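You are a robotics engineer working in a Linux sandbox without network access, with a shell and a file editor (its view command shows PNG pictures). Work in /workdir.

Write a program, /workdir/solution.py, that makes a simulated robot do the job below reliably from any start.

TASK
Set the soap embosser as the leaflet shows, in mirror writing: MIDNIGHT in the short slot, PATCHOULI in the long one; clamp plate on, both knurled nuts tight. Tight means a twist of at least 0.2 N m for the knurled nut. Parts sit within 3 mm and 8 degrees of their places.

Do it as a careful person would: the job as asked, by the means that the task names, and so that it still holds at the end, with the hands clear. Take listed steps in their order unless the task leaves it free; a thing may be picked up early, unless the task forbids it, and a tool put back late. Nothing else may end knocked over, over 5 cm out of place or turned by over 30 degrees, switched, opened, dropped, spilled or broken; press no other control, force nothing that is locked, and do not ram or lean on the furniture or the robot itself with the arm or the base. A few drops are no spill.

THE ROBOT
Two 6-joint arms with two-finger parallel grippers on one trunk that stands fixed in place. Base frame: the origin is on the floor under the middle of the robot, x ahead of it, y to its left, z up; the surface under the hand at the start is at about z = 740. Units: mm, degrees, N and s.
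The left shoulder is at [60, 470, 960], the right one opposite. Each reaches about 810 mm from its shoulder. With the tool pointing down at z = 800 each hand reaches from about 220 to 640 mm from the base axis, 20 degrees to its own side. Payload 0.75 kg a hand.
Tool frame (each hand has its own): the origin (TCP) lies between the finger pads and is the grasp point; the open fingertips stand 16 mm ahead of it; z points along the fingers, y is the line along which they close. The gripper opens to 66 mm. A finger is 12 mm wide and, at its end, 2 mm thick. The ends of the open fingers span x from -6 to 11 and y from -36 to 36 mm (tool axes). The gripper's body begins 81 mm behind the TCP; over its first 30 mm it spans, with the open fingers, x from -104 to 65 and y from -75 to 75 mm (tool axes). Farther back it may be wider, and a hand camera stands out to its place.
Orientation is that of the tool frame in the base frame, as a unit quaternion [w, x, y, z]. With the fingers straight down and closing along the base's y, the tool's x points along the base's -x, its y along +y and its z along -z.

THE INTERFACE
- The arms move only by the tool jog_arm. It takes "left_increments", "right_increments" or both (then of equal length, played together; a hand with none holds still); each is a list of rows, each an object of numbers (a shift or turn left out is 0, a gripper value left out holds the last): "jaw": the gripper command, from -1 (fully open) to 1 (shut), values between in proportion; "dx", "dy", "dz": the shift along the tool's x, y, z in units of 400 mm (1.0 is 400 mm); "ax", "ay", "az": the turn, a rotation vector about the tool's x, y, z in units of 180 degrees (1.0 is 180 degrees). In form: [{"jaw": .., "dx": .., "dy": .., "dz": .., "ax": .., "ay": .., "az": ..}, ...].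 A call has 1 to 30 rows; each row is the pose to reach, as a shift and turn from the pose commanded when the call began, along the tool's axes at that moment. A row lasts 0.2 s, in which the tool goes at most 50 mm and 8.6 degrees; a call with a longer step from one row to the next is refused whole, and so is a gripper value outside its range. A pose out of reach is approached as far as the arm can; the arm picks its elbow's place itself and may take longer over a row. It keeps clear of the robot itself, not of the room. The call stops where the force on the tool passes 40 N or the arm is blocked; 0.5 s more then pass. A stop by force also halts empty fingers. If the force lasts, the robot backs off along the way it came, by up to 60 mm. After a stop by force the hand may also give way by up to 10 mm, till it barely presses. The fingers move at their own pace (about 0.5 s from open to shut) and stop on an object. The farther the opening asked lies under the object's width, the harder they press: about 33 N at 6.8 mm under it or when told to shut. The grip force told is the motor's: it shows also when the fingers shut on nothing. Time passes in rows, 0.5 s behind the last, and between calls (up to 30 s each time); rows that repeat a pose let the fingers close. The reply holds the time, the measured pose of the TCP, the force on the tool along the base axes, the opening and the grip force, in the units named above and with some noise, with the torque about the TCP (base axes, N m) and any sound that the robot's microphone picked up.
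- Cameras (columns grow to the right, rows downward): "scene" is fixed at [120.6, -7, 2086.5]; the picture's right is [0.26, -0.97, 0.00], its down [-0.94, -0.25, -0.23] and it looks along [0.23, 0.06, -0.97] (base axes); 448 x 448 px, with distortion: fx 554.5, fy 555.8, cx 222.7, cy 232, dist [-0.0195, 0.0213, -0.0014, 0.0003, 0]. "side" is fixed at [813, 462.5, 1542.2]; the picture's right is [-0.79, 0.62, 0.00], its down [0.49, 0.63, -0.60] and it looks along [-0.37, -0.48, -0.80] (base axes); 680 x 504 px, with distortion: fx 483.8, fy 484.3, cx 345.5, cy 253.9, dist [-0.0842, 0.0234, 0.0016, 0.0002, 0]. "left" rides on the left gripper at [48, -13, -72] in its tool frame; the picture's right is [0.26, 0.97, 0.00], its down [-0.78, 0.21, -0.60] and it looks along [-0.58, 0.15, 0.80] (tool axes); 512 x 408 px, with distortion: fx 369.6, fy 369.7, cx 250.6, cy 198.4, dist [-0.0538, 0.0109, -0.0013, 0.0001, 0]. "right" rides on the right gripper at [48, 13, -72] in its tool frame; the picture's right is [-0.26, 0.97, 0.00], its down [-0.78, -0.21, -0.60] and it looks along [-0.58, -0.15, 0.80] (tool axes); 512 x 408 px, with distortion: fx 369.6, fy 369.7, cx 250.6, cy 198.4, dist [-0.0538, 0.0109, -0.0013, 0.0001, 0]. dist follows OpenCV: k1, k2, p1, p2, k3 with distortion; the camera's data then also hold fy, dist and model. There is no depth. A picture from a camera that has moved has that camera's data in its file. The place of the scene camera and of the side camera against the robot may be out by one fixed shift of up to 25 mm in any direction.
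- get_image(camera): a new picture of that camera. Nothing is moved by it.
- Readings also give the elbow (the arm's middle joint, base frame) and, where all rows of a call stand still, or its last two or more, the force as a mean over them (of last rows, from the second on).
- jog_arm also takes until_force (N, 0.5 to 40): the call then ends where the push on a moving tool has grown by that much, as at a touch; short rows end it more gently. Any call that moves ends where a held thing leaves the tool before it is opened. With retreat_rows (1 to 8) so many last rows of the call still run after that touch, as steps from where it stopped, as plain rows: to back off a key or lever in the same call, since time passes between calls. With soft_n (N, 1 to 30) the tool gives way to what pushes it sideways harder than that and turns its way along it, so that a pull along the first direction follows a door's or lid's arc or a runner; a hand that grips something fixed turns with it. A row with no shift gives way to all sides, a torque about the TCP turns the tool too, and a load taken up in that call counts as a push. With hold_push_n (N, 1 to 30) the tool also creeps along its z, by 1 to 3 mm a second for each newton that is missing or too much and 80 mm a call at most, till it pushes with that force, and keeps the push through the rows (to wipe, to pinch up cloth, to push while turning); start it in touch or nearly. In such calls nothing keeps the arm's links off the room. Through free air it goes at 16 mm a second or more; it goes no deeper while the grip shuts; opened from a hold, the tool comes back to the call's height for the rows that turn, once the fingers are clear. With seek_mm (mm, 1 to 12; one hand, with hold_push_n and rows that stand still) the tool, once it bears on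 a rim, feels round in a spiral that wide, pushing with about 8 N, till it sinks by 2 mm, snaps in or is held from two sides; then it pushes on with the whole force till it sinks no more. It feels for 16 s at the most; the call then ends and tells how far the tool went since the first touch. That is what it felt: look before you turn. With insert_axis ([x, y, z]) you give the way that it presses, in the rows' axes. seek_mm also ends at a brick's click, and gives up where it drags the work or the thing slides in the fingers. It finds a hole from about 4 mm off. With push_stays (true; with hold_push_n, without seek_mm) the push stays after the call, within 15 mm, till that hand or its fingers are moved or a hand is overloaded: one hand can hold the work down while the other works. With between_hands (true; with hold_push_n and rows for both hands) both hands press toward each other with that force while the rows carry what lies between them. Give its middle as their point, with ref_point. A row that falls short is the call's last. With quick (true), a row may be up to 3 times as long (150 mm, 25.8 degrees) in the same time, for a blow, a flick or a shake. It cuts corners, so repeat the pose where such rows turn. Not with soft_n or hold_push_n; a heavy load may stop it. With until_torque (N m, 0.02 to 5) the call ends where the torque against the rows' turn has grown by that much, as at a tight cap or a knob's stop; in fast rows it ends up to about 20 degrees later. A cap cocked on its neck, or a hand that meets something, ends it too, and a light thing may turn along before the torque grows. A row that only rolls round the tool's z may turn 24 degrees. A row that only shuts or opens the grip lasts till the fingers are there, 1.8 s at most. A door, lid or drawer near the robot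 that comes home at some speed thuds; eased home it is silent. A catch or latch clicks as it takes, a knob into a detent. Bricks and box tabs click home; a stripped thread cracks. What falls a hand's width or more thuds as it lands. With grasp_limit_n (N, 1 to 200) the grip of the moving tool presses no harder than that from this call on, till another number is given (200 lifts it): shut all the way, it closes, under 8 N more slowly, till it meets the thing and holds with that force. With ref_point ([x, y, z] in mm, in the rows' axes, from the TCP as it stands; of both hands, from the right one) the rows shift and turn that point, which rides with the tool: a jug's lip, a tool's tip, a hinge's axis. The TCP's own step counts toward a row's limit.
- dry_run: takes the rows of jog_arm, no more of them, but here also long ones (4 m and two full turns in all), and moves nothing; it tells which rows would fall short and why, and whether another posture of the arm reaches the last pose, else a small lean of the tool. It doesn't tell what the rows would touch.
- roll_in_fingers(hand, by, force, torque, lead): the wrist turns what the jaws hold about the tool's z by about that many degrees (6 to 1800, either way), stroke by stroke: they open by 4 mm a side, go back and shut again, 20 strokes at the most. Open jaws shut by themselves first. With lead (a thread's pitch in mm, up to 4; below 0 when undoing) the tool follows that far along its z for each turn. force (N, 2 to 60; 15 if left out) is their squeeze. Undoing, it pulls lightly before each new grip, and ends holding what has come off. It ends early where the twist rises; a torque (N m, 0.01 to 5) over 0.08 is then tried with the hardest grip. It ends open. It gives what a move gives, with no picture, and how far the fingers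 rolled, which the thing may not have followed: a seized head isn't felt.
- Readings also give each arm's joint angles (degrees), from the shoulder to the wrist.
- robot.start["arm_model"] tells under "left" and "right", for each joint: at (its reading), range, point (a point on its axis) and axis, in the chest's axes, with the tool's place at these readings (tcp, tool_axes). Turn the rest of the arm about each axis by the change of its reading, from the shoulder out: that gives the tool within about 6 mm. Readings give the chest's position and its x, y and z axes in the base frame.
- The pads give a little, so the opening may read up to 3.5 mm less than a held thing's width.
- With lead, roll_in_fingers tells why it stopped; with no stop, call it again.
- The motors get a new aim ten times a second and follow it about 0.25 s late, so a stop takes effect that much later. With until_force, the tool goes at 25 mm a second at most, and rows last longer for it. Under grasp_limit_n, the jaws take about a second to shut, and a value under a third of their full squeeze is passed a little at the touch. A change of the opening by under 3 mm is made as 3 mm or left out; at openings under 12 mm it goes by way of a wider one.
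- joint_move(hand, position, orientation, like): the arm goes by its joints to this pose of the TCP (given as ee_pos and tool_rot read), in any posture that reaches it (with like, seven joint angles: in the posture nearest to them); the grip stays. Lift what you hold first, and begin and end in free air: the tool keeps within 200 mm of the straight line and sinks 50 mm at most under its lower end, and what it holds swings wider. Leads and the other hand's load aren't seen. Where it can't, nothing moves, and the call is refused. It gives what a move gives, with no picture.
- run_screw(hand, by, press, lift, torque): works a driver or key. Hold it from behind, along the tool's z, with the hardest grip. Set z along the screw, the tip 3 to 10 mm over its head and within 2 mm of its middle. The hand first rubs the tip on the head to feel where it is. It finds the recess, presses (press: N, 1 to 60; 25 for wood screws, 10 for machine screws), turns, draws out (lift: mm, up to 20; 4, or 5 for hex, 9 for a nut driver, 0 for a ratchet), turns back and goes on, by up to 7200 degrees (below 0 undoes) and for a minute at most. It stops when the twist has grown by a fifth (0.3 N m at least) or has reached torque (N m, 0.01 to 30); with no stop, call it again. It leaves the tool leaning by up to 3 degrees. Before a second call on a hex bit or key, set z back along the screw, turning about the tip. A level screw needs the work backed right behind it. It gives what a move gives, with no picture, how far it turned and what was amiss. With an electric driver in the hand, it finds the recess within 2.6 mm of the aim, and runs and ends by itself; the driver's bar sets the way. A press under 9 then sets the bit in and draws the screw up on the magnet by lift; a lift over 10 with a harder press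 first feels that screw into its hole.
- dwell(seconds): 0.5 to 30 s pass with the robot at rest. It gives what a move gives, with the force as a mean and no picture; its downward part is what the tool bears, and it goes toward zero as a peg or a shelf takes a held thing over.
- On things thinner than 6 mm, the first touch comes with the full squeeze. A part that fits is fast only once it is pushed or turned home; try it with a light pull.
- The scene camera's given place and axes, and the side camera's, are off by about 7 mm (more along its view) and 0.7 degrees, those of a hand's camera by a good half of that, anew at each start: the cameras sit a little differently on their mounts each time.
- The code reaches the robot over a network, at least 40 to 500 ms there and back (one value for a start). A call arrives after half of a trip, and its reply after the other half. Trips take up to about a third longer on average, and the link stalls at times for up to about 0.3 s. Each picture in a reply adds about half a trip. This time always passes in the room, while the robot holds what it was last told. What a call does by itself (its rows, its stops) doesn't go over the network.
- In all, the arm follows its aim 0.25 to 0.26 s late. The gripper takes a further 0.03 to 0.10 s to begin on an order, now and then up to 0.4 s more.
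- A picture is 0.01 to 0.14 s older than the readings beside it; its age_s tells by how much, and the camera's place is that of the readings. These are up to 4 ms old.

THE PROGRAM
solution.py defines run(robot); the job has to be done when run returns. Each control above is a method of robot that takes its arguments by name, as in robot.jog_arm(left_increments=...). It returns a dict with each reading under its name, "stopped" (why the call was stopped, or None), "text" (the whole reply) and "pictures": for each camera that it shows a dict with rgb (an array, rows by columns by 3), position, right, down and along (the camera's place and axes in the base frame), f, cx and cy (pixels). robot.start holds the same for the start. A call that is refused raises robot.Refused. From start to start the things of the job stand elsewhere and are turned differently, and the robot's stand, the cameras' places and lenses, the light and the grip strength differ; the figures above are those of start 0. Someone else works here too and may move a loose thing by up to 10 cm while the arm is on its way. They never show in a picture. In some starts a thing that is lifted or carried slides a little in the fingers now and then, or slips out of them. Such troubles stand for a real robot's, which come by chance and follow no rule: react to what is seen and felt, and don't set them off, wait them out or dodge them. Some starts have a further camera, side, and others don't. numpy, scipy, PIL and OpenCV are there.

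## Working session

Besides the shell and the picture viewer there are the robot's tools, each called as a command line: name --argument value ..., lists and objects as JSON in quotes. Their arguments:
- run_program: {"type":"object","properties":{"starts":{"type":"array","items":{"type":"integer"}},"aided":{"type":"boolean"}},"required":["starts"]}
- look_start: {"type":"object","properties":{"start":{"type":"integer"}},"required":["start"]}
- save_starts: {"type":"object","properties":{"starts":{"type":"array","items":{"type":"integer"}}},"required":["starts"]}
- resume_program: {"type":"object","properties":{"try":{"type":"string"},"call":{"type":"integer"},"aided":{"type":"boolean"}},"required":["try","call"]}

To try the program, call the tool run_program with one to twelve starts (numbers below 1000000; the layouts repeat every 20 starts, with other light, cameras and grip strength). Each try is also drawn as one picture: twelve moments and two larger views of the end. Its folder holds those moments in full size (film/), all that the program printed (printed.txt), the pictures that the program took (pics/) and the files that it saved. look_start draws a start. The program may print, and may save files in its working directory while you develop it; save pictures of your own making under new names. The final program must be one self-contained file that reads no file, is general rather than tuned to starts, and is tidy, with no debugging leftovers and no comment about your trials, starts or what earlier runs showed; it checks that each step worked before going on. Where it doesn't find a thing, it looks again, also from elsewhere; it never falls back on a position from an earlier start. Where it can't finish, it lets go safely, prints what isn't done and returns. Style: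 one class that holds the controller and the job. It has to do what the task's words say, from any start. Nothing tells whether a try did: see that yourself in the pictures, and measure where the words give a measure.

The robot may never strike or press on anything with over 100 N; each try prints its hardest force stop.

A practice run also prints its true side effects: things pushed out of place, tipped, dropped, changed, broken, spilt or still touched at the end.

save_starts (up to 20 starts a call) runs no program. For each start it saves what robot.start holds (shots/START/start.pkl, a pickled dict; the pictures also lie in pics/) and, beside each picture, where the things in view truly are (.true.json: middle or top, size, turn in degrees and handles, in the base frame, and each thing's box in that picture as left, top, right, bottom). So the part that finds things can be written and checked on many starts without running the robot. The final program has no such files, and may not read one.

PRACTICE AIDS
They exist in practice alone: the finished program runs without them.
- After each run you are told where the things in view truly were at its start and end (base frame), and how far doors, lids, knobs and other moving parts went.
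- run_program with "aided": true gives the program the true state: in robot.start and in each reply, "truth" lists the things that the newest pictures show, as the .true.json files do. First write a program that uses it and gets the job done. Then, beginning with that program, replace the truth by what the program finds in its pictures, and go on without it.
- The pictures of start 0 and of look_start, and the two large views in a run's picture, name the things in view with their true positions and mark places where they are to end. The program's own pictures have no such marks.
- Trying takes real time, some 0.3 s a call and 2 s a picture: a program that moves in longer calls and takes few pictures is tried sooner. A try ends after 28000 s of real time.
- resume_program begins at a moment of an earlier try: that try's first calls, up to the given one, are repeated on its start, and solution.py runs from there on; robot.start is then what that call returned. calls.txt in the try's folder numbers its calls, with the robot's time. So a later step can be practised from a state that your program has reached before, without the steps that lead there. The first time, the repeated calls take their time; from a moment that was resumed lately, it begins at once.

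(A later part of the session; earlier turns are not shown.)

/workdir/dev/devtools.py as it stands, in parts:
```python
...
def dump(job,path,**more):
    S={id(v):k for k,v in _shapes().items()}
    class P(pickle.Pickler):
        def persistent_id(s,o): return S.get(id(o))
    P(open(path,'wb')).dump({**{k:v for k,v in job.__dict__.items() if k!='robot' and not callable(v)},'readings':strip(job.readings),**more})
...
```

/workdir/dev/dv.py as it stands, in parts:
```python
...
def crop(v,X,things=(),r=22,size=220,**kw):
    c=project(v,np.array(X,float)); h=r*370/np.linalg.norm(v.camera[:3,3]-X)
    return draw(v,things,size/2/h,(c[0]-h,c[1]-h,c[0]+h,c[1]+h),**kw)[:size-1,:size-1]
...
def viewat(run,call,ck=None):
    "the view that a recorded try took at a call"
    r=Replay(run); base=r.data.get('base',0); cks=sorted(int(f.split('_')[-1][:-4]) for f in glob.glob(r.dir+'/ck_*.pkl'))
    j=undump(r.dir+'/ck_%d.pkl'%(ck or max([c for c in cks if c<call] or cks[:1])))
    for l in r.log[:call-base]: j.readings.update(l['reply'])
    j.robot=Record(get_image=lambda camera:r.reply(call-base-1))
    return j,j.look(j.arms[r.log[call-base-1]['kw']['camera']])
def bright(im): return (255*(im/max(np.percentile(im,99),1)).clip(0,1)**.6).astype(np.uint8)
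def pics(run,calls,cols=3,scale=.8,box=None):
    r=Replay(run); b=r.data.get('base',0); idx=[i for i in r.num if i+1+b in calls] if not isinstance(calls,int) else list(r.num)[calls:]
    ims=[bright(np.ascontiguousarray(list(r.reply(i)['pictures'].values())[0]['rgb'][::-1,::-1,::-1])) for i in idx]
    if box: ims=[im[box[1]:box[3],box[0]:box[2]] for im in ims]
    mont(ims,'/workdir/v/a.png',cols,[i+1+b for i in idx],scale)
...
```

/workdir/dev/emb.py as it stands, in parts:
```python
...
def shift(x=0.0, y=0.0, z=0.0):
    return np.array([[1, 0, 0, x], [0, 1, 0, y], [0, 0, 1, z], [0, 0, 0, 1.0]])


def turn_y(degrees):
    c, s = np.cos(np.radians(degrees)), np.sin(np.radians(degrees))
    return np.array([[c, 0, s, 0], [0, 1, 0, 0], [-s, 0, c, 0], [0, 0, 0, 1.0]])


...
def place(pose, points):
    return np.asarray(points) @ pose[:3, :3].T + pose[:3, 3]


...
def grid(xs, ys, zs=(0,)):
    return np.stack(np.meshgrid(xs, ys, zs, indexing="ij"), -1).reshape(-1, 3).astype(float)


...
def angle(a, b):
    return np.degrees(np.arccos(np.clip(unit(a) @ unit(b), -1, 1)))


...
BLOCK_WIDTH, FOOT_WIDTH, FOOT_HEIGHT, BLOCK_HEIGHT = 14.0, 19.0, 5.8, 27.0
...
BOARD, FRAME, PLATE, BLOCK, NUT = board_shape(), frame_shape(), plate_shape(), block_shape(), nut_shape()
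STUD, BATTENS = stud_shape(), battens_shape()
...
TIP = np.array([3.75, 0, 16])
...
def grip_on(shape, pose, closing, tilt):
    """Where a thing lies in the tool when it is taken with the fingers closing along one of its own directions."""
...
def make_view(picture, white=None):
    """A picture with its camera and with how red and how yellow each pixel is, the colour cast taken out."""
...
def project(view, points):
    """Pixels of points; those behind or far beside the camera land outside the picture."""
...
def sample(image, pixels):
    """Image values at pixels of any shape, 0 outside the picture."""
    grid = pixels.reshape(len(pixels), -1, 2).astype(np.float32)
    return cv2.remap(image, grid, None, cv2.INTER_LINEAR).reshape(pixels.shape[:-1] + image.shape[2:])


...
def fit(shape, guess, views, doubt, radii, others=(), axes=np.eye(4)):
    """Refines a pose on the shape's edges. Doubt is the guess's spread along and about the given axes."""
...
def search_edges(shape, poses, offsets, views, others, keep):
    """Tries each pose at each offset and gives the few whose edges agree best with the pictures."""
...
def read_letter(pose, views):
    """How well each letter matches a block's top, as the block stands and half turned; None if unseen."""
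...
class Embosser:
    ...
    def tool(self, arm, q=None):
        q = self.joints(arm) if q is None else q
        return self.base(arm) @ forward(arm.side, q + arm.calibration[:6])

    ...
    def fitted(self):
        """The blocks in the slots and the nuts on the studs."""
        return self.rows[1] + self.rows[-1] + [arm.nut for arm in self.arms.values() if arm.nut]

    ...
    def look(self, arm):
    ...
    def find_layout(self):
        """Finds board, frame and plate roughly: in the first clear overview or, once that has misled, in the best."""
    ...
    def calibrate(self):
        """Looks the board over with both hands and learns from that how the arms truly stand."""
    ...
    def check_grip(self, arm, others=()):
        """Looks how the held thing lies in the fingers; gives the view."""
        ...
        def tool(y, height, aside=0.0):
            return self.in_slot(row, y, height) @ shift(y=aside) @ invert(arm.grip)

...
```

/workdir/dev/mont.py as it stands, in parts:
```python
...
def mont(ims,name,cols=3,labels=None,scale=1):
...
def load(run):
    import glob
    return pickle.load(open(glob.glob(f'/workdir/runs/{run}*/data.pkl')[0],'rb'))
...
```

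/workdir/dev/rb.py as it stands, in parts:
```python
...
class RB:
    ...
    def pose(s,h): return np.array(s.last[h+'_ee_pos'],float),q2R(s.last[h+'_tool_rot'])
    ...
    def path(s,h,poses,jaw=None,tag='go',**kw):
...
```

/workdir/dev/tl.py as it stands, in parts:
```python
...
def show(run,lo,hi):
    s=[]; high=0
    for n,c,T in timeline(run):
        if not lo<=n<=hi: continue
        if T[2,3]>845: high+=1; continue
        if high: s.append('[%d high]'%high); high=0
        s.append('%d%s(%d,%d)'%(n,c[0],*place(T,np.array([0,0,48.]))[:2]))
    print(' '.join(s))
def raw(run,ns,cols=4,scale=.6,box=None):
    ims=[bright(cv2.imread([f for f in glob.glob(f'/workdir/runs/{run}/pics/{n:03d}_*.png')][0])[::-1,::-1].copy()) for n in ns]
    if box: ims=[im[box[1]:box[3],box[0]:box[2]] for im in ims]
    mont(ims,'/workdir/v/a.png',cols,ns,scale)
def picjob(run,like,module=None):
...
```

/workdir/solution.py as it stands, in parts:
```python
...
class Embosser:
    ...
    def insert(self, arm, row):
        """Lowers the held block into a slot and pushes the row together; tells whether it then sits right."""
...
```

run_program --starts '[409,400]'

```text
start 409: the program ran to its end; ended at 60 s after 25 calls; force stops 0; side effects: none; picture: runs/039_start409/film.png
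truly, at the start (base frame, mm): clamp plate middle [442.0, 56.0, 762.0], turned -90.0 degrees; letter m block middle [616.0, -28.0, 762.0], turned 50.0 degrees; letter i block middle [396.0, 202.0, 762.0], turned 126.0 degrees; letter d block middle [552.0, 209.0, 762.0], turned 172.0 degrees; letter n block middle [413.0, -183.0, 762.0], turned 25.0 degrees; letter i block middle [365.0, -70.0, 747.0], turned -177.0 degrees; letter g block middle [581.0, 311.0, 762.0], turned 55.0 degrees; letter h block middle [656.0, 266.0, 748.0], turned 104.0 degrees; letter t block middle [443.0, 223.0, 762.0], turned -149.0 degrees; letter p block middle [504.0, -207.0, 762.0], turned -145.0 degrees; letter a block middle [421.0, 300.0, 762.0], turned 43.0 degrees; letter t block middle [364.0, -160.0, 754.0], turned 71.0 degrees; letter c block middle [398.0, 249.0, 762.0], turned 126.0 degrees; letter h block middle [493.0, 261.0, 762.0], turned 12.0 degrees; letter o block middle [638.0, 103.0, 754.0], turned -176.0 degrees; letter u block middle [452.0, -233.0, 754.0], turned 0.0 degrees
truly, at the end (base frame, mm): clamp plate middle [442.0, 56.0, 762.0], turned -90.0 degrees; letter m block middle [616.0, -28.0, 762.0], turned 50.0 degrees; letter i block middle [396.0, 202.0, 762.0], turned 126.0 degrees; letter d block middle [552.0, 209.0, 762.0], turned 172.0 degrees; letter n block middle [413.0, -183.0, 762.0], turned 25.0 degrees; letter i block middle [365.0, -70.0, 747.0], turned -177.0 degrees; letter g block middle [581.0, 311.0, 762.0], turned 55.0 degrees; letter h block middle [656.0, 266.0, 748.0], turned 104.0 degrees; letter t block middle [443.0, 223.0, 762.0], turned -149.0 degrees; letter p block middle [504.0, -207.0, 762.0], turned -145.0 degrees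; letter a block middle [421.0, 300.0, 762.0], turned 43.0 degrees; letter t block middle [364.0, -160.0, 754.0], turned 71.0 degrees; letter c block middle [398.0, 249.0, 762.0], turned 126.0 degrees; letter h block middle [493.0, 261.0, 762.0], turned 12.0 degrees; letter o block middle [638.0, 103.0, 754.0], turned -176.0 degrees; letter u block middle [452.0, -233.0, 754.0], turned 0.0 degrees
layout 0.26 [ 646. -400.    0.] [ 789. -448.   28.] [ 519. -400.  -30.]
layout 0.64 [510.  54.   0.] [562.  42.   0.] [450.  48.   0.]
again
layout 0.25 [ 644. -399.    2.] [ 788. -448.   28.] [ 519. -401.  -28.]
layout 0.64 [510.  54.   0.] [562.  42.   0.] [450.  48.   0.]
layout 0.22 [ 594. -520.  -12.] [ 490. -406.   -2.] [ 499. -530.   18.]
layout 0.65 [502.  70.   0.] [552.  82.   0.] [440.  74.   0.]
layout 0.54 [481. 122.   8.] [523. 111.   8.] [424.  95.   8.]
layout 0.61 [516.  66.  -2.] [560.  72.   0.] [446.  70.  -2.]

start 400: the program ran to its end; ended at 63 s after 25 calls; force stops 0; side effects: none; picture: runs/039_start400/film.png
truly, at the start (base frame, mm): clamp plate middle [342.0, 56.0, 762.0], turned -90.0 degrees; letter m block middle [507.0, -141.0, 762.0], turned 26.0 degrees; letter i block middle [541.0, 303.0, 754.0], turned -77.0 degrees; letter d block middle [270.0, 303.0, 754.0], turned 142.0 degrees; letter n block middle [425.0, -196.0, 762.0], turned 125.0 degrees; letter i block middle [247.0, -46.0, 747.0], turned -50.0 degrees; letter g block middle [494.0, 295.0, 762.0], turned 34.0 degrees; letter h block middle [563.0, 15.0, 748.0], turned -94.0 degrees; letter t block middle [306.0, -90.0, 762.0], turned 90.0 degrees; letter p block middle [266.0, -139.0, 754.0], turned -13.0 degrees; letter a block middle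 [257.0, 229.0, 747.0], turned 11.0 degrees; letter t block middle [347.0, -186.0, 762.0], turned -123.0 degrees; letter c block middle [520.0, 221.0, 762.0], turned 178.0 degrees; letter h block middle [273.0, 109.0, 754.0], turned 174.0 degrees; letter o block middle [523.0, 68.0, 762.0], turned -72.0 degrees; letter u block middle [268.0, 25.0, 754.0], turned -18.0 degrees
truly, at the end (base frame, mm): clamp plate middle [342.0, 56.0, 762.0], turned -90.0 degrees; letter m block middle [507.0, -141.0, 762.0], turned 26.0 degrees; letter i block middle [541.0, 303.0, 754.0], turned -77.0 degrees; letter d block middle [270.0, 303.0, 754.0], turned 142.0 degrees; letter n block middle [425.0, -196.0, 762.0], turned 125.0 degrees; letter i block middle [247.0, -46.0, 747.0], turned -50.0 degrees; letter g block middle [494.0, 295.0, 762.0], turned 34.0 degrees; letter h block middle [563.0, 15.0, 748.0], turned -94.0 degrees; letter t block middle [306.0, -90.0, 762.0], turned 90.0 degrees; letter p block middle [266.0, -139.0, 754.0], turned -13.0 degrees; letter a block middle [257.0, 229.0, 747.0], turned 11.0 degrees; letter t block middle [347.0, -186.0, 762.0], turned -123.0 degrees; letter c block middle [520.0, 221.0, 762.0], turned 178.0 degrees; letter h block middle [273.0, 109.0, 754.0], turned 174.0 degrees; letter o block middle [523.0, 68.0, 762.0], turned -72.0 degrees; letter u block middle [268.0, 25.0, 754.0], turned -18.0 degrees
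layout 0.72 [392.  70.   0.] [442.  70.   0.] [330.  68.   0.]
again
layout 0.72 [392.  70.   0.] [442.  70.   0.] [330.  68.   0.]
layout 0.45 [394.  70.   0.] [444.  72.   2.] [330.  68.   0.]
layout 0.62 [386.  58.   0.] [438.  70.   0.] [324.  64.   0.]
layout 0.62 [388.  58.   2.] [438.  70.   0.] [324.  72.   0.]
layout 0.61 [394.  72.  -2.] [444.  62.  -2.] [336.  70.  -2.]
layout 0.53 [418.  57.  -2.] [462.  58.  -2.] [352.  59.  -2.]
```

```bash
cd /workdir; cp dev/final_035.py solution.py; cat runs/035_start400/printed.txt; python3 -c "
import sys; sys.path.insert(0,'dev')
from tl import *
show('035_start400',0,900)" | cut -c1-2600
```

```text
Trouble with letter 2 of PATCHOULI: the fingers did not close on it.
Trouble with letter 2 of PATCHOULI: no block with that letter was found.
Trouble with letter 2 of PATCHOULI: no block with that letter was found.
Trouble with letter 2 of PATCHOULI: no block with that letter was found.
Trouble with letter 2 of PATCHOULI: no block with that letter was found.
Trouble with letter 2 of PATCHOULI: no block with that letter was found.
Trouble with letter 2 of PATCHOULI: no block with that letter was found.
Trouble with letter 2 of PATCHOULI: no block with that letter was found.
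Not done: PATCHOULI from its letter 2 on, the clamp plate, the left nut, the right nut, tightening the nuts.
[40 high] 108l(541,333) 110l(541,325) 114r(506,-132) 119r(507,-133) 122r(369,-97) 129r(368,-97) 132l(369,-104) 138l(376,-109) 140l(469,1) 153l(467,-6) 157l(468,3) 160l(537,292) 165l(541,288) 167l(461,15) 178l(466,12) 182l(464,20) 185l(269,314) 190l(270,315) 192l(330,221) 200l(329,222) 202l(342,230) 208l(348,232) 211l(463,34) 217l(467,26) 221l(468,35) 225r(428,-187) 231r(430,-188) 233r(367,-98) 240r(368,-96) 243l(368,-99) 251l(378,-108) 253l(467,38) 260l(466,35) 264l(465,44) 268r(498,-215) 274r(499,-218) 276r(362,-93) 283r(364,-92) 286l(368,-99) 293l(378,-106) 296l(469,50) 302l(465,47) 306l(466,58) 308l(500,311) 313l(505,313) 316l(464,75) 323l(465,71) 327l(468,77) 329l(264,119) 338l(257,119) 340l(466,85) 348l(465,78) 352l(468,85) 355r(350,-182) 363r(348,-183) 365r(365,-96) 373r(366,-96) 377l(369,-99) 386l(378,-105) 388l(466,95) 394l(465,91) 398l(466,99) 403r(261,-127) 409r(261,-130) 411r(364,-94) 418r(363,-93) 421l(369,-97) 428l(377,-108) 430l(435,-7) 439l(434,-8) 443l(434,1) 445l(574,29) 450l(590,29) 454l(361,-118) 461l(360,-104) 464r(355,-92) 470r(360,-77) 472r(389,64) 481r(390,49) 484l(249,240) 489l(251,241) 492l(333,230) 499l(332,231) 501l(330,211) 506l(325,197) 508l(362,-122) 515l(366,-111) 517l(363,-102) 524l(369,-113) 527l(435,3) 537l(436,4) 541l(436,22) 543l(398,45) 545l(457,63) [23 high] 608r(592,-219) 610r(538,-283) 612r(415,-47) 614r(435,-87) 616r(470,-101) 618r(424,-90) 620r(231,-40) 626r(226,-34) 628r(353,-83) 635r(359,-89) 637r(363,-95) 644r(361,-95) 646r(370,-99) 654r(369,-101) 656r(357,-102) 663r(348,-94) 665r(344,-79) 673r(356,-91) 675r(409,-83) 677r(340,-132) [24 high] 734r(485,-54) 736r(409,-91) 738r(475,-42) 740r(400,-45) 742r(474,-42) 744r(400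,-42) [23 high] 798r(508,-81) 800r(432,-85) 802r(426,-103) 804r(402,-83) 806r(506,-80) 808r(429,-86) [24 high] 863r(608,-236) 867r(541,-282) 869r(437,-12) 871r(443,-85) 873r(381,-46) 875r(404,-85) 877r(483,-53) 879r(410,-86)
```

```bash
cd /workdir; python3 -c "
import sys; sys.path.insert(0,'dev')
from tl import *
raw('035_start400',[517,524,527,537,541,543],3,.85)"
```

```text
(no output)
```

View /workdir/v/a.png

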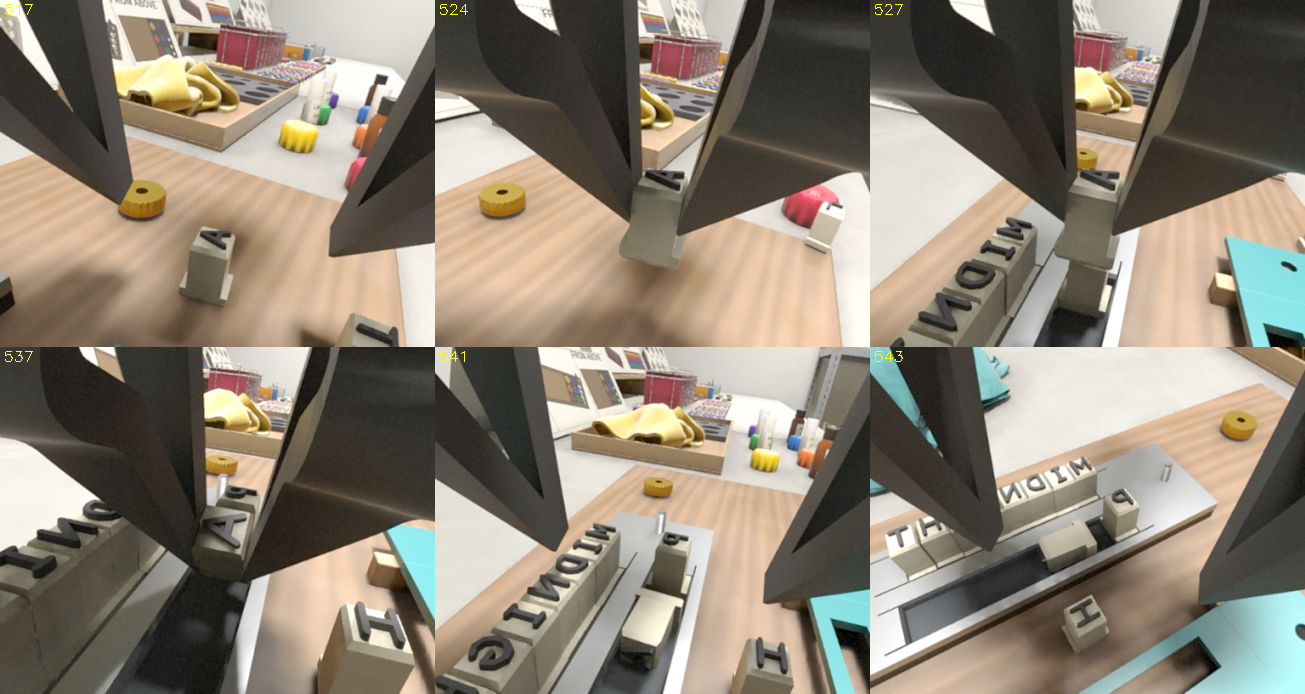

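```bash
cd /workdir; export OMP_NUM_THREADS=1; cat dev/devtools.py | sed -n 1,200p | grep -n "def \|class " ; grep -n "def " dev/dv.py; ls runs/033_start302 | head -30 | tr '\n' ' '; grep -h -B1 "seen" runs/033_start*/notes.txt 2>/dev/null | grep grip | awk '{print}' | head -5
```

```text
4:def strip(r):
8:class Recorder:
9:    def __init__(s,robot):
11:    def __getattr__(s,name):
13:        def f(**kw):
18:    def save(s,**more): pickle.dump(dict(start=strip(s.start),log=s.log,base=s.__dict__.get('base',0),**more),open('log.pkl','wb'))
19:def rundir(run):
21:class Replay:
23:    class Refused(Exception): pass
24:    def __init__(s,run):
30:    def pic(s,n,c): return np.ascontiguousarray(cv2.imread(f'{s.dir}/pics/{n:03d}_{c}.png')[...,::-1])
31:    def reply(s,i):
35:    def __getattr__(s,name):
37:        def f(**kw):
54:def _shapes():
57:def dump(job,path,**more):
59:    class P(pickle.Pickler):
60:        def persistent_id(s,o): return S.get(id(o))
62:def undump(path,robot=None):
65:    class U(pickle.Unpickler):
66:        def persistent_load(s,k): return S[k]
73:def attach(j,r,base=0):
76:    def fmt(w):
81:    def note(*w):
84:    def check(name=''):
3:def job(run,n=28):
13:def true_things(j):
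17:def draw(v,things=(),z=1,box=None,mask=True,hide=True):
27:def crop(v,X,things=(),r=22,size=220,**kw):
30:def scat(x,y,c=None,title='',size=(210,260),yl=None):
39:def viewat(run,call,ck=None):
46:def bright(im): return (255*(im/max(np.percentile(im,99),1)).clip(0,1)**.6).astype(np.uint8)
47:def pics(run,calls,cols=3,scale=.8,box=None):
52:def calls(run,lo,hi):
58:def viewsof(run,ck,lo=0,hi=None):
68:def cks(run): return sorted(int(f.split('_')[-1][:-4]) for f in glob.glob(rundir(run)+'/ck_*.pkl'))
69:def audit(j):
calls.txt ck_0.pkl ck_1065.pkl ck_1210.pkl ck_1244.pkl ck_1297.pkl ck_1343.pkl ck_1388.pkl ck_173.pkl ck_231.pkl ck_284.pkl ck_306.pkl ck_327.pkl ck_349.pkl ck_370.pkl ck_410.pkl ck_430.pkl ck_454.pkl ck_475.pkl ck_520.pkl ck_544.pkl ck_584.pkl ck_605.pkl ck_630.pkl ck_666.pkl ck_707.pkl ck_728.pkl ck_750.pkl ck_800.pkl ck_84.pkl 302 grip 12.80 0.85 17 [0.0 -0.0 -0.1 -0.0 0.0 -0.0]
323 grip 12.80 0.70 13 [0.0 -0.0 -0.0 0.0 -0.1 -0.0]
345 grip 12.80 0.64 20 [-0.1 -0.2 0.2 -0.0 0.2 0.0]
366 grip 12.80 0.74 21 [0.1 -0.1 0.2 0.0 0.4 0.0]
406 grip 12.80 0.76 21 [0.2 0.0 -0.1 0.0 0.4 0.0]
```

```bash
cd /workdir; export OMP_NUM_THREADS=1; sed -n 73,100p dev/devtools.py; sed -n 1,68p dev/dv.py; python3 - <<'E'
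import glob,numpy as np
S=[];C=[];A=[]
for f in glob.glob('/workdir/runs/03[34]*/notes.txt'):
    L=[l.split() for l in open(f)]
    for a,b in zip(L,L[1:]):
        if a[1]=='grip' and b[1] in('seen',): S.append((float(a[3]),int(a[4])))
        elif a[1]=='grip' and 10<float(a[2])<16: A.append((float(a[3]),int(a[4])))
        if a[1]=='slid': C.append(' '.join(a))
print(len(S),np.percentile(S,[0,5,25,50,100],axis=0).T); print(len(A),np.percentile(A,[0,2,5,25,50,100],axis=0).T); print(len(C),C[:30])
E
```

```text
def attach(j,r,base=0):
    "notes to a file, numbered by call"
    f=open('notes.txt','w')
    def fmt(w):
        if isinstance(w,(float,np.floating)): return '%.2f'%w
        if isinstance(w,np.ndarray): return '['+' '.join('%.1f'%a for a in w.ravel())+']'
        return str(w)
    r.base=base
    def note(*w):
        if w[0]=='TROUBLE' and not isinstance(w[1],RuntimeError): traceback.print_exc(file=sys.stdout,limit=-2)
        print(base+len(r.log),*map(fmt,w),file=f,flush=True)
    def check(name=''):
        note('CHECK',name); dump(j,f'ck_{base+len(r.log)}.pkl',views=None); r.save()
    j.note=note; j.check=check
import sys; sys.path.insert(0,'/workdir/dev')
import emb,time,pickle; from emb import *; from devtools import *; from common import truth; from mont import mont
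def job(run,n=28):
    "the job after its calibration, rebuilt from a recorded try"
    r=Replay(run); j=Embosser(r); c=pickle.load(open(r.dir+'/cal.pkl','rb'))
    for k,a in j.arms.items(): a.calibration=c['cal'][k]
    j.board,j.frame,j.plate=[Record(shape=s,pose=p) for s,p in zip((BOARD,FRAME,PLATE),c['poses'])]
    r.get_image(camera='scene'); j.views=[]
    for i in [i for i,l in enumerate(r.log) if l['name']=='get_image'][1:n+1]:
        j.call('jog_arm'); j.views.append(j.look(j.arms[r.log[i]['kw']['camera']]))
    j.s=int(r.dir.split('start')[1].split('_')[0])%20
    return j
def true_things(j):
    T=truth(j.s); pl=[t for t in T if 'plate' in t['name']][0]
    F=j.plate.pose@invert(shift(pl['centre'][0],pl['centre'][1],764))
    return [Record(name=t['name'].split()[1].upper(),p=place(F,t['centre']),yaw=t['yaw']+heading(F[:,0]),tilt=t['tilt']) for t in T if t is not pl]
def draw(v,things=(),z=1,box=None,mask=True,hide=True):
    im=v.image[...,::-1].copy()
    if mask: im[v.free<.5]=im[v.free<.5]*.8+[50,0,0]
    x0,y0,x1,y1=box or (0,0,im.shape[1],im.shape[0])
    im=cv2.warpAffine(im,np.array([[z,0,(-x0+.5)*z-.5],[0,z,(-y0+.5)*z-.5]],float),(int((x1-x0)*z),int((y1-y0)*z)),flags=cv2.INTER_CUBIC).clip(0,255).astype(np.uint8)
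    for t in things:
        P=place(t.pose,t.shape.points); P=P[visible(v,P,[t] if hide else [])]
        if len(P):
            for p in (project(v,P)-[x0,y0]+.5)*z-.5: cv2.circle(im,tuple(int(round(a*8)) for a in p),6 if z<3 else 10,(0,0,255),-1,cv2.LINE_AA,3)
    return im
def crop(v,X,things=(),r=22,size=220,**kw):
    c=project(v,np.array(X,float)); h=r*370/np.linalg.norm(v.camera[:3,3]-X)
    return draw(v,things,size/2/h,(c[0]-h,c[1]-h,c[0]+h,c[1]+h),**kw)[:size-1,:size-1]
def scat(x,y,c=None,title='',size=(210,260),yl=None):
    x=np.asarray(x,float); y=np.asarray(y,float); W,H=size; im=np.full((H,W,3),255,np.uint8)
    x0,x1=x.min()-1e-6,x.max()+1e-6; y0,y1=yl or (y.min()-1e-6,y.max()+1e-6)
    c=np.zeros(len(x)) if c is None else np.asarray(c,float); col=cv2.applyColorMap(np.uint8(255*(c-c.min())/(np.ptp(c)+1e-9))[:,None],cv2.COLORMAP_JET)[:,0]
    Y=lambda b:int(H-16-(b-y0)/(y1-y0)*(H-34))
    cv2.line(im,(0,Y(0)),(W,Y(0)),(200,200,200))
    for a,b,k in zip(x,y,col): cv2.circle(im,(int(6+(a-x0)/(x1-x0)*(W-12)),Y(b)),1,k.tolist(),-1)
    cv2.putText(im,'%s y %.1f..%.1f'%(title,y0,y1),(3,12),0,.4,(0,0,0)); cv2.putText(im,'x %.1f..%.1f'%(x0,x1),(3,H-3),0,.4,(0,0,0)); im[:,-1]=0; im[-1]=0
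    return im
def viewat(run,call,ck=None):
    "the view that a recorded try took at a call"
    r=Replay(run); base=r.data.get('base',0); cks=sorted(int(f.split('_')[-1][:-4]) for f in glob.glob(r.dir+'/ck_*.pkl'))
    j=undump(r.dir+'/ck_%d.pkl'%(ck or max([c for c in cks if c<call] or cks[:1])))
    for l in r.log[:call-base]: j.readings.update(l['reply'])
    j.robot=Record(get_image=lambda camera:r.reply(call-base-1))
    return j,j.look(j.arms[r.log[call-base-1]['kw']['camera']])
def bright(im): return (255*(im/max(np.percentile(im,99),1)).clip(0,1)**.6).astype(np.uint8)
def pics(run,calls,cols=3,scale=.8,box=None):
    r=Replay(run); b=r.data.get('base',0); idx=[i for i in r.num if i+1+b in calls] if not isinstance(calls,int) else list(r.num)[calls:]
    ims=[bright(np.ascontiguousarray(list(r.reply(i)['pictures'].values())[0]['rgb'][::-1,::-1,::-1])) for i in idx]
    if box: ims=[im[box[1]:box[3],box[0]:box[2]] for im in ims]
    mont(ims,'/workdir/v/a.png',cols,[i+1+b for i in idx],scale)
def calls(run,lo,hi):
    d=pickle.load(open(rundir(run)+'/log.pkl','rb')); b=d.get('base',0)
    for i,l in enumerate(d['log']):
        if lo<=i+1+b<=hi and l['name']!='get_image':
            r=l['reply']; n='left' if 'left_increments' in l['kw'] or l['kw'].get('hand')=='left' else 'right'
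            print(i+1+b,'/'.join(l['why'][-3:]),r['t'],n[0],r[n+'_ee_pos'],r[n+'_opening'],r[n+'_grasp_force'],r[n+'_contact_force'],r['stopped'] or '',*[x for x in r['text'].split('\n') if not x.startswith(('left','right','chest','t:'))])
def viewsof(run,ck,lo=0,hi=None):
    "the job at a checkpoint and the scan views taken before it"
    r=Replay(run); j=undump(r.dir+'/ck_%d.pkl'%ck); V=[]; keep=dict(j.readings); held={n:a.held for n,a in j.arms.items()}
    for a in j.arms.values(): a.held=None
    for i,l in enumerate(r.log[:hi or ck]):
        j.readings.update(l['reply'])
        if i>=lo and l['name']=='get_image' and l['kw']['camera']!='scene':
            j.robot=Record(get_image=lambda camera:r.reply(i)); v=j.look(j.arms[l['kw']['camera']]); v.call=i+1; v.why=l['why']; V.append(v)
    j.readings=keep; j.s=int(r.dir.split('start')[1].split('_')[0])%20
    return j,V
def cks(run): return sorted(int(f.split('_')[-1][:-4]) for f in glob.glob(rundir(run)+'/ck_*.pkl'))
59 [[ 0.6   0.62  0.68  0.72  0.97]
 [ 9.   11.9  15.   19.   32.  ]]
257 [[ 0.24    0.4012  0.44    0.56    0.63    0.89  ]
 [16.     19.12   22.     31.     34.     47.    ]]
106 ['133 slid 0.65 [-1.0 -0.1 1.3 -0.2 0.4 0.0]', '155 slid 0.59 [-0.5 -0.0 -1.1 -0.1 -0.5 0.0]', '178 slid 0.65 [-2.2 0.0 0.0 0.0 -0.3 0.0]', '180 slid 0.71 [-1.9 0.0 1.0 0.1 -1.6 -0.1]', '247 slid 0.52 [0.5 0.0 -0.1 -0.0 -0.1 0.0]', '267 slid 0.59 [-1.3 -0.1 0.4 0.1 -0.4 -0.1]', '319 slid 0.88 [1.2 -0.0 0.7 0.1 0.2 0.0]', '364 slid 0.53 [-0.5 -0.1 -0.8 0.1 0.1 -0.0]', '419 slid 0.73 [0.3 0.1 1.3 0.1 -0.3 -0.1]', '452 slid 0.59 [0.6 -0.0 2.2 -0.1 0.9 0.1]', '459 slid 0.47 [-1.9 0.1 6.1 0.1 0.3 -0.0]', '468 slid 0.64 [1.3 0.0 0.6 -0.1 0.2 0.0]', '544 slid 0.60 [-1.1 -0.1 2.2 0.1 0.2 -0.1]', '567 slid 0.55 [-0.5 -0.3 -2.0 -0.1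 -0.4 0.0]', '636 slid 0.66 [-1.3 -0.1 0.4 0.1 -0.1 0.0]', '644 slid 0.60 [-0.5 -0.1 0.3 -0.1 -0.7 0.0]', '688 slid 0.62 [-0.7 -0.0 1.1 -0.0 0.9 0.0]', '792 slid 0.55 [-0.1 0.0 0.1 -0.0 0.0 -0.0]', '794 slid 0.50 [0.5 -0.1 1.4 -0.0 -0.1 -0.0]', '115 slid 0.72 [-1.3 -0.1 2.2 -0.0 -0.2 0.0]', '138 slid 0.69 [-1.5 0.0 1.6 -0.1 0.6 0.0]', '140 slid 0.67 [-0.5 -0.0 0.8 -0.1 0.2 -0.0]', '176 slid 0.66 [-1.1 -0.3 7.1 0.0 -1.2 -0.1]', '213 slid 0.45 [0.8 -0.1 -0.8 0.0 -0.0 -0.1]', '215 slid 0.55 [0.5 -0.0 0.6 0.1 0.2 -0.0]', '235 slid 0.71 [-1.4 -0.0 1.0 -0.0 -0.8 -0.0]', '257 slid 0.55 [0.9 -0.1 1.0 -0.0 -0.9 -0.1]', '260 slid 0.65 [0.6 -0.1 1.6 -0.0 -1.3 -0.0]', '278 slid 0.46 [1.5 -0.1 -1.7 0.0 -0.1 -0.1]', '295 slid 0.66 [-1.7 -0.1 1.1 -0.0 0.8 -0.1]']
```

```bash
cd /workdir; export OMP_NUM_THREADS=1; cat >> dev/tl.py <<'E'
def loadpic(f):
    d=json.load(open(f[:-4]+'.json')); d['rgb']=np.ascontiguousarray(cv2.imread(f)[...,::-1]); return d
def calibrated(run,fresh=False):
    "the job of a try without log after its calibration; j.at(n) gives the view of picture n"
    j=picjob(run,'032_start318'); note=j.note; p=f'/tmp/cal_{run}.pkl'
    for n,a in j.arms.items(): a.white=make_view(loadpic(f'/workdir/runs/{run}/pics/000_{n}.png')).white
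    if fresh or not os.path.exists(p):
        j.note=lambda *a:None; j.find_layout(); V=j.calibrate()
        pickle.dump(([t.pose for t in (j.board,j.frame,j.plate)],{n:(a.calibration,a.mount) for n,a in j.arms.items()}),open(p,'wb'))
    P,C=pickle.load(open(p,'rb')); j.note=note
    j.board,j.frame,j.plate=[Record(shape=s,pose=q) for s,q in zip((BOARD,FRAME,PLATE),P)]; j.battens=Record(shape=BATTENS,pose=P[2])
    for n,a in j.arms.items(): a.calibration,a.mount=C[n]
    def cue(n,opening=66.1):
        f=glob.glob(f'/workdir/runs/{run}/pics/{n:03d}_*.png')[0]; j.files=[f]; c=os.path.basename(f)[:-4].split('_')[1]
        j.readings[c+'_opening']=opening; return j.arms[c]
    j.cue=cue; j.at=lambda n,opening=66.1:j.look(cue(n,opening))
    return j
E
cat > t.py <<'E'
import sys; sys.path.insert(0,'/workdir/dev')
from tl import *
j=calibrated('035_start400'); print(j.frame.pose[:3,3],j.plate.pose[:3,3])
arm=j.arms['left']; ims=[]
v=j.at(527,12.8); T=j.tool(arm,v.joints); print('tilt',angle(T[:3,2],[0,0,-1]))
arm.held=Record(shape=BLOCK,pose=None); arm.grip=grip_on(BLOCK,np.eye(4),np.array([0,1,0]),round(angle(T[:3,2],[0,0,-1])))
for n in (524,527,537):
    j.cue(n,12.8); v=j.check_grip(arm,[j.frame]*(n==537)); L=read_letter(arm.held.pose,[v]); print(n,arm.held.pose[:3,3],None if L is None else (L[0],L.max()))
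    ims.append(crop(v,arm.held.pose[:3,3],[arm.held],25,400)[::-1,::-1].copy())
mont([bright(i) for i in ims],'/workdir/v/a.png',3,[1,2,3],1)
E
time python3 t.py
```

```text
[456.47  52.23 762.  ] [346.26  53.69 764.  ]
tilt 28.392002663914766
grip 12.8 0.56 35 [ 0.28  0.2   0.19 -0.04 -0.37  0.03]
slid 0.64 [ 1.23  0.1  -0.45 -0.01 -0.24  0.01]
524 [ 366.53 -107.97  808.04] None
grip 12.8 0.58 38 [ 0.57  0.01  0.23 -0.09  0.44 -0.04]
slid 0.72 [ 1.37  0.01  0.1  -0.16 -0.05  0.02]
527 [440.66  13.69 805.57] None
grip 12.8 0.44 16 [-0.17  0.01 -0.12  0.01 -0.47 -0.03]
slid 0.55 [ 2.46  0.09  0.86  0.03  0.29 -0.01]
537 [441.25  15.04 768.93] None
real	0m19.735s
user	0m19.700s
sys	0m0.324s
```

View /workdir/v/a.png

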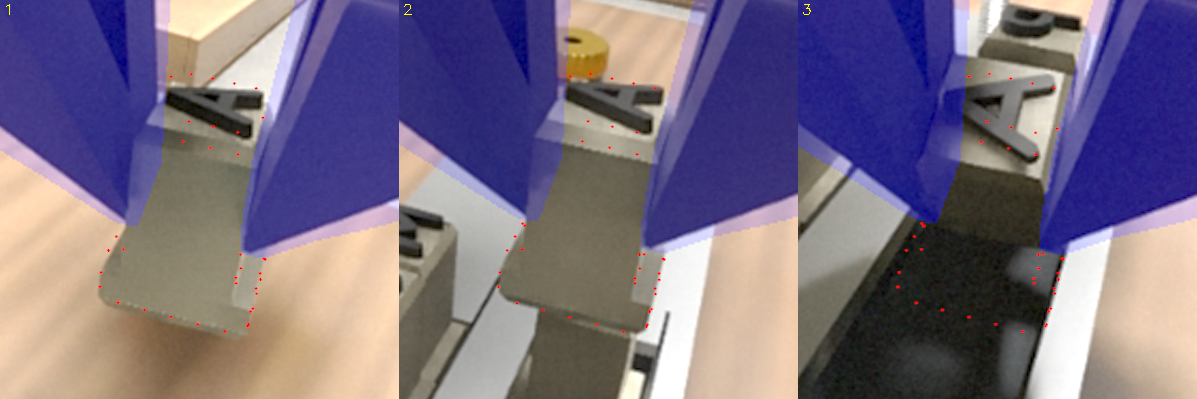

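```bash
cd /workdir; export OMP_NUM_THREADS=1; cat > t.py <<'E'
import sys; sys.path.insert(0,'/workdir/dev')
from tl import *
from multiprocessing import Pool
cv2.setNumThreads(1)
def turned(j,arm,view,others):
    tool,steps=j.tool(arm,view.joints),np.arange(-5,5.1,0.5); out=[]
    offsets=grid(steps,[0],steps)@tool[:3,:3].T
    for turn in range(-20,61,10):
        poses=[tool@shift(*TIP)@turn_y(SG*(turn+t))@shift(*-TIP)@arm.grip for t in (-3,0,3)]
        guess,=search_edges(BLOCK,poses,offsets,[view],[],1)
        f=fit(BLOCK,guess,[view],[1,0.4,1,0.5,2,0.5],(3,2),others,tool); L=read_letter(f.pose,[view])
        out.append((turn,f.score,f.count,0 if L is None else L.max()))
    return np.array(out)
SG=1
def one(a):
    run,c=a
    j,v=viewat(run,c); arm=v.arm
    T=j.tool(arm,v.joints)
    arm.held=Record(shape=BLOCK,pose=None); arm.grip=grip_on(BLOCK,np.eye(4),np.array([0,1,0]),round(angle(T[:3,2],[0,0,-1])))
    j.note=lambda *a:None; v=j.check_grip(arm,[j.frame]+j.fitted())
    return turned(j,arm,v,[j.frame]+j.fitted())
if __name__=='__main__':
    j=calibrated('035_start400'); arm=j.arms['left']
    arm.held=Record(shape=BLOCK,pose=None); arm.grip=grip_on(BLOCK,np.eye(4),np.array([0,1,0]),28); j.note=lambda *a:None
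    j.cue(527,12.8); j.check_grip(arm); v=j.at(537,12.8)
    for SG in (-1,1): print(turned(j,arm,v,[j.frame]).round(2).T)
    A=[(os.path.basename(os.path.dirname(f)),int(l.split()[0])) for f in glob.glob('runs/033*/notes.txt') for l in open(f) if l.split()[1]=='seen']
    with Pool(2) as p: R=np.array(p.map(one,A))
    pickle.dump((A,R),open('/tmp/turn.pkl','wb'))
    for k in (1,3): print(np.percentile(R[:,:,k],[0,50,100],axis=0).round(2))
E
time python3 t.py
```

```text
[[-20.   -10.     0.    10.    20.    30.    40.    50.    60.  ]
 [  0.5    0.4    0.47   0.5    0.58   0.48   0.47   0.39   0.4 ]
 [ 21.    19.    14.    18.    15.    16.    14.    28.    30.  ]
 [  0.     0.     0.     0.     0.     0.     0.     0.     0.  ]]
[[-20.   -10.     0.    10.    20.    30.    40.    50.    60.  ]
 [  0.58   0.5    0.47   0.4    0.5    0.61   0.4    0.47   0.49]
 [ 15.    18.    14.    19.    21.    19.    17.    21.    24.  ]
 [  0.     0.     0.     0.     0.     0.     0.     0.     0.  ]]
[[0.21 0.   0.38 0.   0.   0.   0.   0.   0.  ]
 [0.53 0.65 0.7  0.62 0.56 0.52 0.52 0.56 0.54]
 [0.72 0.86 0.93 0.8  0.8  0.87 0.83 0.85 0.8 ]]
[[0.   0.   0.   0.   0.   0.   0.   0.   0.  ]
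 [0.   0.   0.   0.   0.   0.   0.   0.   0.  ]
 [0.52 0.68 0.86 0.53 0.   0.   0.   0.   0.  ]]
real	0m7.408s
user	0m13.236s
sys	0m0.538s
```

```bash
cd /workdir; export OMP_NUM_THREADS=1; cat > t.py <<'E'
import sys; sys.path.insert(0,'/workdir/dev')
from tl import *
from multiprocessing import Pool
cv2.setNumThreads(1)
def alike(pose,before,now):
    pixels=project(before,place(pose,grid(np.arange(-7,7.1,.5),np.arange(-7,7.1,.5),[BLOCK_HEIGHT/2])))
    pixels=pixels[sample(before.free,pixels)>0.5]
    first=sample(before.image,pixels).mean(-1)
    moves=grid(range(-10,11),range(-10,11))[:,None,:2]
    return np.corrcoef(first,sample(now.image,pixels+moves).mean(-1))[0,1:].max(),len(pixels)
def one(a):
    run,c0,c=a
    j,v=viewat(run,c0); arm=v.arm
    T=j.tool(arm,v.joints)
    arm.held=Record(shape=BLOCK,pose=None); arm.grip=grip_on(BLOCK,np.eye(4),np.array([0,1,0]),round(angle(T[:3,2],[0,0,-1])))
    j.note=lambda *a:None; v=j.check_grip(arm)
    return alike(arm.held.pose,v,viewat(run,c)[1])
if __name__=='__main__':
    j=calibrated('035_start400'); arm=j.arms['left']
    arm.held=Record(shape=BLOCK,pose=None); arm.grip=grip_on(BLOCK,np.eye(4),np.array([0,1,0]),28); j.note=lambda *a:None
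    j.cue(527,12.8); v0=j.check_grip(arm); v=j.at(537,12.8); print(alike(arm.held.pose,v0,v))
    A=[]
    for f in glob.glob('runs/033*/notes.txt'):
        g=[]
        for l in open(f):
            w=l.split()
            if w[1]=='grip': g.append(int(w[0]))
            if w[1]=='seen': A.append((os.path.basename(os.path.dirname(f)),g[-2],g[-1]))
    with Pool(2) as p: R=np.array(p.map(one,A))
    print(np.percentile(R,[0,5,25,50,100],axis=0).T.round(2)); print([(A[i],R[i].round(2)) for i in np.argsort(R[:,0])[:4]])
E
time python3 t.py
```

```text
(np.float64(0.5342073122391986), 694)
[[  0.34   0.66   0.84   0.93   1.  ]
 [456.   471.   587.5  613.   778.  ]]
[(('033_start329', 357, 367), array([  0.34, 596.  ])), (('033_start329', 369, 376), array([  0.39, 586.  ])), (('033_start329', 378, 389), array([  0.43, 589.  ])), (('033_start338', 699, 704), array([  0.65, 706.  ]))]
real	0m9.068s
user	0m15.948s
sys	0m0.921s
```

```bash
cd /workdir; export OMP_NUM_THREADS=1; python3 -c "
import sys; sys.path.insert(0,'dev')
from dv import *
pics('033_start329',[357,367,369,376,378,389],3,1,(120,110,380,330))"; awk '$1>=355 && $1<=400' runs/033_start329/notes.txt | cut -c1-130
```

```text
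355 grip 12.90 0.55 33 [0.2 0.4 -0.1 -0.1 0.1 0.1]
355 slid 0.41 [1.0 -0.1 -2.5 0.0 -0.1 0.0]
357 grip 12.90 0.48 36 [0.4 -0.0 0.2 0.0 -0.4 -0.0]
357 slid 0.39 [0.1 0.2 4.6 0.0 -0.4 -0.0]
357 frame 0.96 70 [-0.3 0.8 0.2 0.1 0.0 -0.0] [0.1 0.3 0.2 0.2 0.3 0.1]
361 near [-51.9 -1.2 9.7 -0.2 0.1 -0.2]
364 over 52.93 48.70 [-53.3 -0.1 8.3 -0.0 -0.0 0.1]
365 beside [-49.1 -1.9 8.8 -0.4 0.0 -0.2]
366 down [-48.3 -0.3 2.9 -0.2 -0.1 -0.2]
366 pushed [-48.3 -0.3 2.9 -0.2 -0.1 -0.2]
367 grip 12.90 0.54 23 [-0.2 -0.0 -0.2 0.0 -1.0 0.0]
367 slid 0.41 [-0.5 0.1 0.8 0.0 -0.0 0.0]
367 seen 0.93 43 [15.4 47.9 -2.4] [0.2 0.2 0.2] [-0.3 -0.1 -0.4 -0.0 -0.0 0.1]
369 grip 12.90 0.41 34 [0.1 0.1 0.2 -0.1 -0.6 -0.0]
369 slid 0.54 [-0.8 0.1 7.0 0.0 0.3 0.0]
369 frame 0.94 71 [-0.0 0.3 -0.2 -0.0 -0.0 0.4] [0.1 0.2 0.2 0.2 0.3 0.1]
371 near [-52.1 0.4 11.3 0.2 -0.0 0.1]
372 over 52.93 48.70 [-53.1 -0.1 8.9 -0.1 0.2 0.0]
373 beside [-49.0 -0.4 9.1 -0.2 0.1 -0.2]
374 down [-48.5 -0.3 3.2 -0.1 -0.1 0.0]
375 pushed [-47.0 1.0 3.1 0.2 -0.2 -0.0]
376 grip 12.90 0.50 22 [-0.3 -0.0 -0.3 0.0 -0.2 -0.0]
376 slid 0.37 [-0.4 0.0 1.8 0.0 0.0 0.0]
376 seen 0.86 63 [16.4 46.6 -2.2] [0.1 0.2 0.2] [-0.1 0.1 -0.2 -0.0 -0.0 -0.2]
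378 grip 12.90 0.46 33 [0.0 -0.0 -0.1 0.0 -0.1 -0.0]
378 slid 0.71 [1.8 -0.1 1.4 -0.0 -1.1 0.0]
378 frame 0.97 70 [-0.4 -0.1 -0.1 0.0 -0.0 0.1] [0.1 0.2 0.2 0.2 0.3 0.1]
380 near [-53.2 -0.7 7.6 -0.5 0.1 -0.1]
385 over 52.93 48.70 [-53.3 1.3 9.6 -0.5 0.4 -0.0]
386 beside [-47.6 1.6 9.4 -0.4 0.2 0.1]
387 down [-48.4 0.9 2.1 -0.6 0.2 -0.1]
388 pushed [-49.0 0.4 1.6 -0.6 0.1 -0.1]
389 grip 12.90 0.71 25 [-0.0 -0.0 0.1 0.0 -0.0 0.0]
389 seen 0.92 66 [15.7 48.6 -4.1] [0.1 0.2 0.2] [-0.0 0.1 -0.2 -0.0 -0.1 0.0]
393 frame 0.96 157 [-0.4 -0.1 0.3 -0.1 -0.0 -0.1] [0.1 0.2 0.2 0.1 0.2 0.1]
393 sits T 0.81 47 0.93 0.93 -0.15 [-0.0 -0.3 -0.0 0.1 0.5 0.0]
393 CHECK letter 1 of PATCHOULI
393 hemmed n [632.5 -224.1 753.1] 0.99
393 hemmed ? [665.1 259.2 748.5] 1.11
393 plan P P True right 0 4.05 True
396 confirm 0.77 66 P [-0.8 -0.0 0.0 -0.1 -0.2 0.7]
398 at [0.9 -0.8 0.6 0.2 0.2 -0.4]
```

View /workdir/v/a.png

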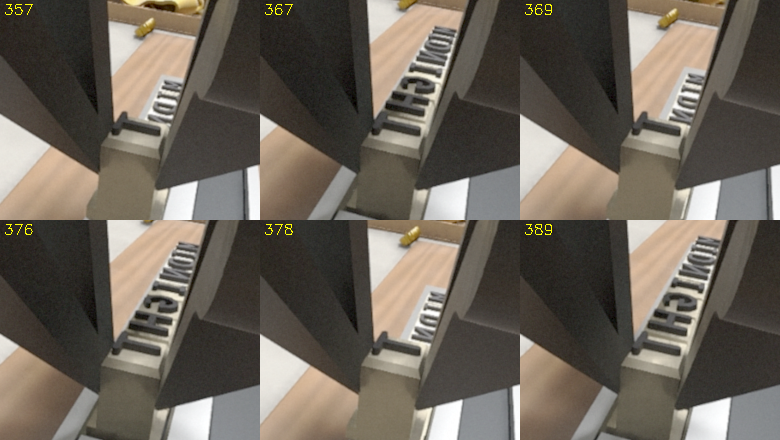

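```bash
cd /workdir; export OMP_NUM_THREADS=1; python3 - <<'E'
s=open('t.py').read()
s=s.replace("pixels=project(before,place(pose,grid(np.arange(-7,7.1,.5),np.arange(-7,7.1,.5),[BLOCK_HEIGHT/2])))","""near=np.sign(place(invert(pose),before.camera[:3,3])[0]); across=np.arange(-6,6.1,.5)
    pixels=project(before,place(pose,np.r_[grid(near*np.arange(0,7),across,[BLOCK_HEIGHT/2]),grid([near*7],across,np.arange(-8,13,.7))]))""")
s=s.replace("range(-10,11)","range(-8,9)")
open('t.py','w').write(s)
E
python3 t.py
```

```text
(np.float64(0.44896844873846714), 848)
[[  0.6    0.72   0.81   0.88   0.99]
 [745.   756.   805.   815.   900.  ]]
[(('033_start338', 813, 820), array([  0.6, 856. ])), (('033_start302', 616, 626), array([  0.62, 749.  ])), (('033_start302', 596, 601), array([  0.71, 775.  ])), (('033_start329', 667, 672), array([  0.71, 807.  ]))]
```

```bash
cd /workdir; export OMP_NUM_THREADS=1; python3 - <<'E'
s=open('t.py').read()
s=s.replace("first=sample(before.image,pixels).mean(-1)","""def hp(v):
        g=np.log(v.image.mean(2)+10); return cv2.GaussianBlur(g,(0,0),1)-cv2.GaussianBlur(g,(0,0),3)
    first=sample(hp(before),pixels)""").replace("sample(now.image,pixels+moves).mean(-1)","sample(hp(now),pixels+moves)").replace("range(-8,9)","range(-5,6)")
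open('t.py','w').write(s)
E
python3 t.py
```

```text
(np.float64(0.2530655896781329), 848)
[[  0.56   0.9    0.96   0.97   0.99]
 [745.   756.   805.   815.   900.  ]]
[(('033_start329', 596, 607), array([  0.56, 806.  ])), (('033_start302', 440, 450), array([  0.67, 782.  ])), (('033_start329', 357, 367), array([  0.74, 806.  ])), (('033_start329', 152, 163), array([  0.88, 802.  ]))]
```

```bash
cd /workdir; export OMP_NUM_THREADS=1; python3 -c "
import sys; sys.path.insert(0,'dev')
from dv import *
ims=[]
for r,c in (('033_start329',596),('033_start329',607),('033_start302',440),('033_start302',450)):
    ims.append(bright(np.uint8(viewat(r,c)[1].image[::-1,::-1,::-1]))[130:330,140:340].copy())
mont(ims,'/workdir/v/a.png',4,[1,2,3,4],1.2)"; awk '$1>=596 && $1<=612' runs/033_start329/notes.txt | cut -c1-130
```

```text
596 grip 12.90 0.69 31 [0.0 0.1 0.0 -0.0 -0.1 -0.0]
596 frame 0.98 40 [-0.2 -0.2 0.2 0.0 0.0 -0.1] [0.1 1.0 0.3 0.2 0.3 0.2]
600 near [-3.9 1.4 9.4 0.2 0.5 0.1]
604 over 3.10 -0.30 [-3.2 -0.3 9.2 -0.1 0.5 -0.1]
605 down [-3.1 0.3 2.5 0.2 0.4 -0.0]
606 pushed [0.1 1.3 2.5 0.4 0.2 0.3]
607 grip 12.90 0.44 20 [0.1 -0.0 0.1 0.0 0.1 -0.0]
607 slid 0.71 [0.4 0.1 2.8 0.0 0.3 0.0]
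607 seen 0.89 34 [-15.4 -0.8 -5.6] [0.1 1.2 0.2] [0.1 -0.3 -0.5 -0.0 0.0 0.1]
611 frame 0.97 79 [0.2 0.2 -0.3 0.0 -0.0 0.0] [0.1 0.7 0.3 0.2 0.3 0.1]
611 sits H 0.73 47 0.89 0.89 -0.02 [-0.0 0.5 -0.1 0.1 -0.4 0.6]
611 CHECK letter 6 of PATCHOULI
611 hemmed n [632.5 -224.1 753.1] 0.99
611 plan O O True left 28 0.47 False
```

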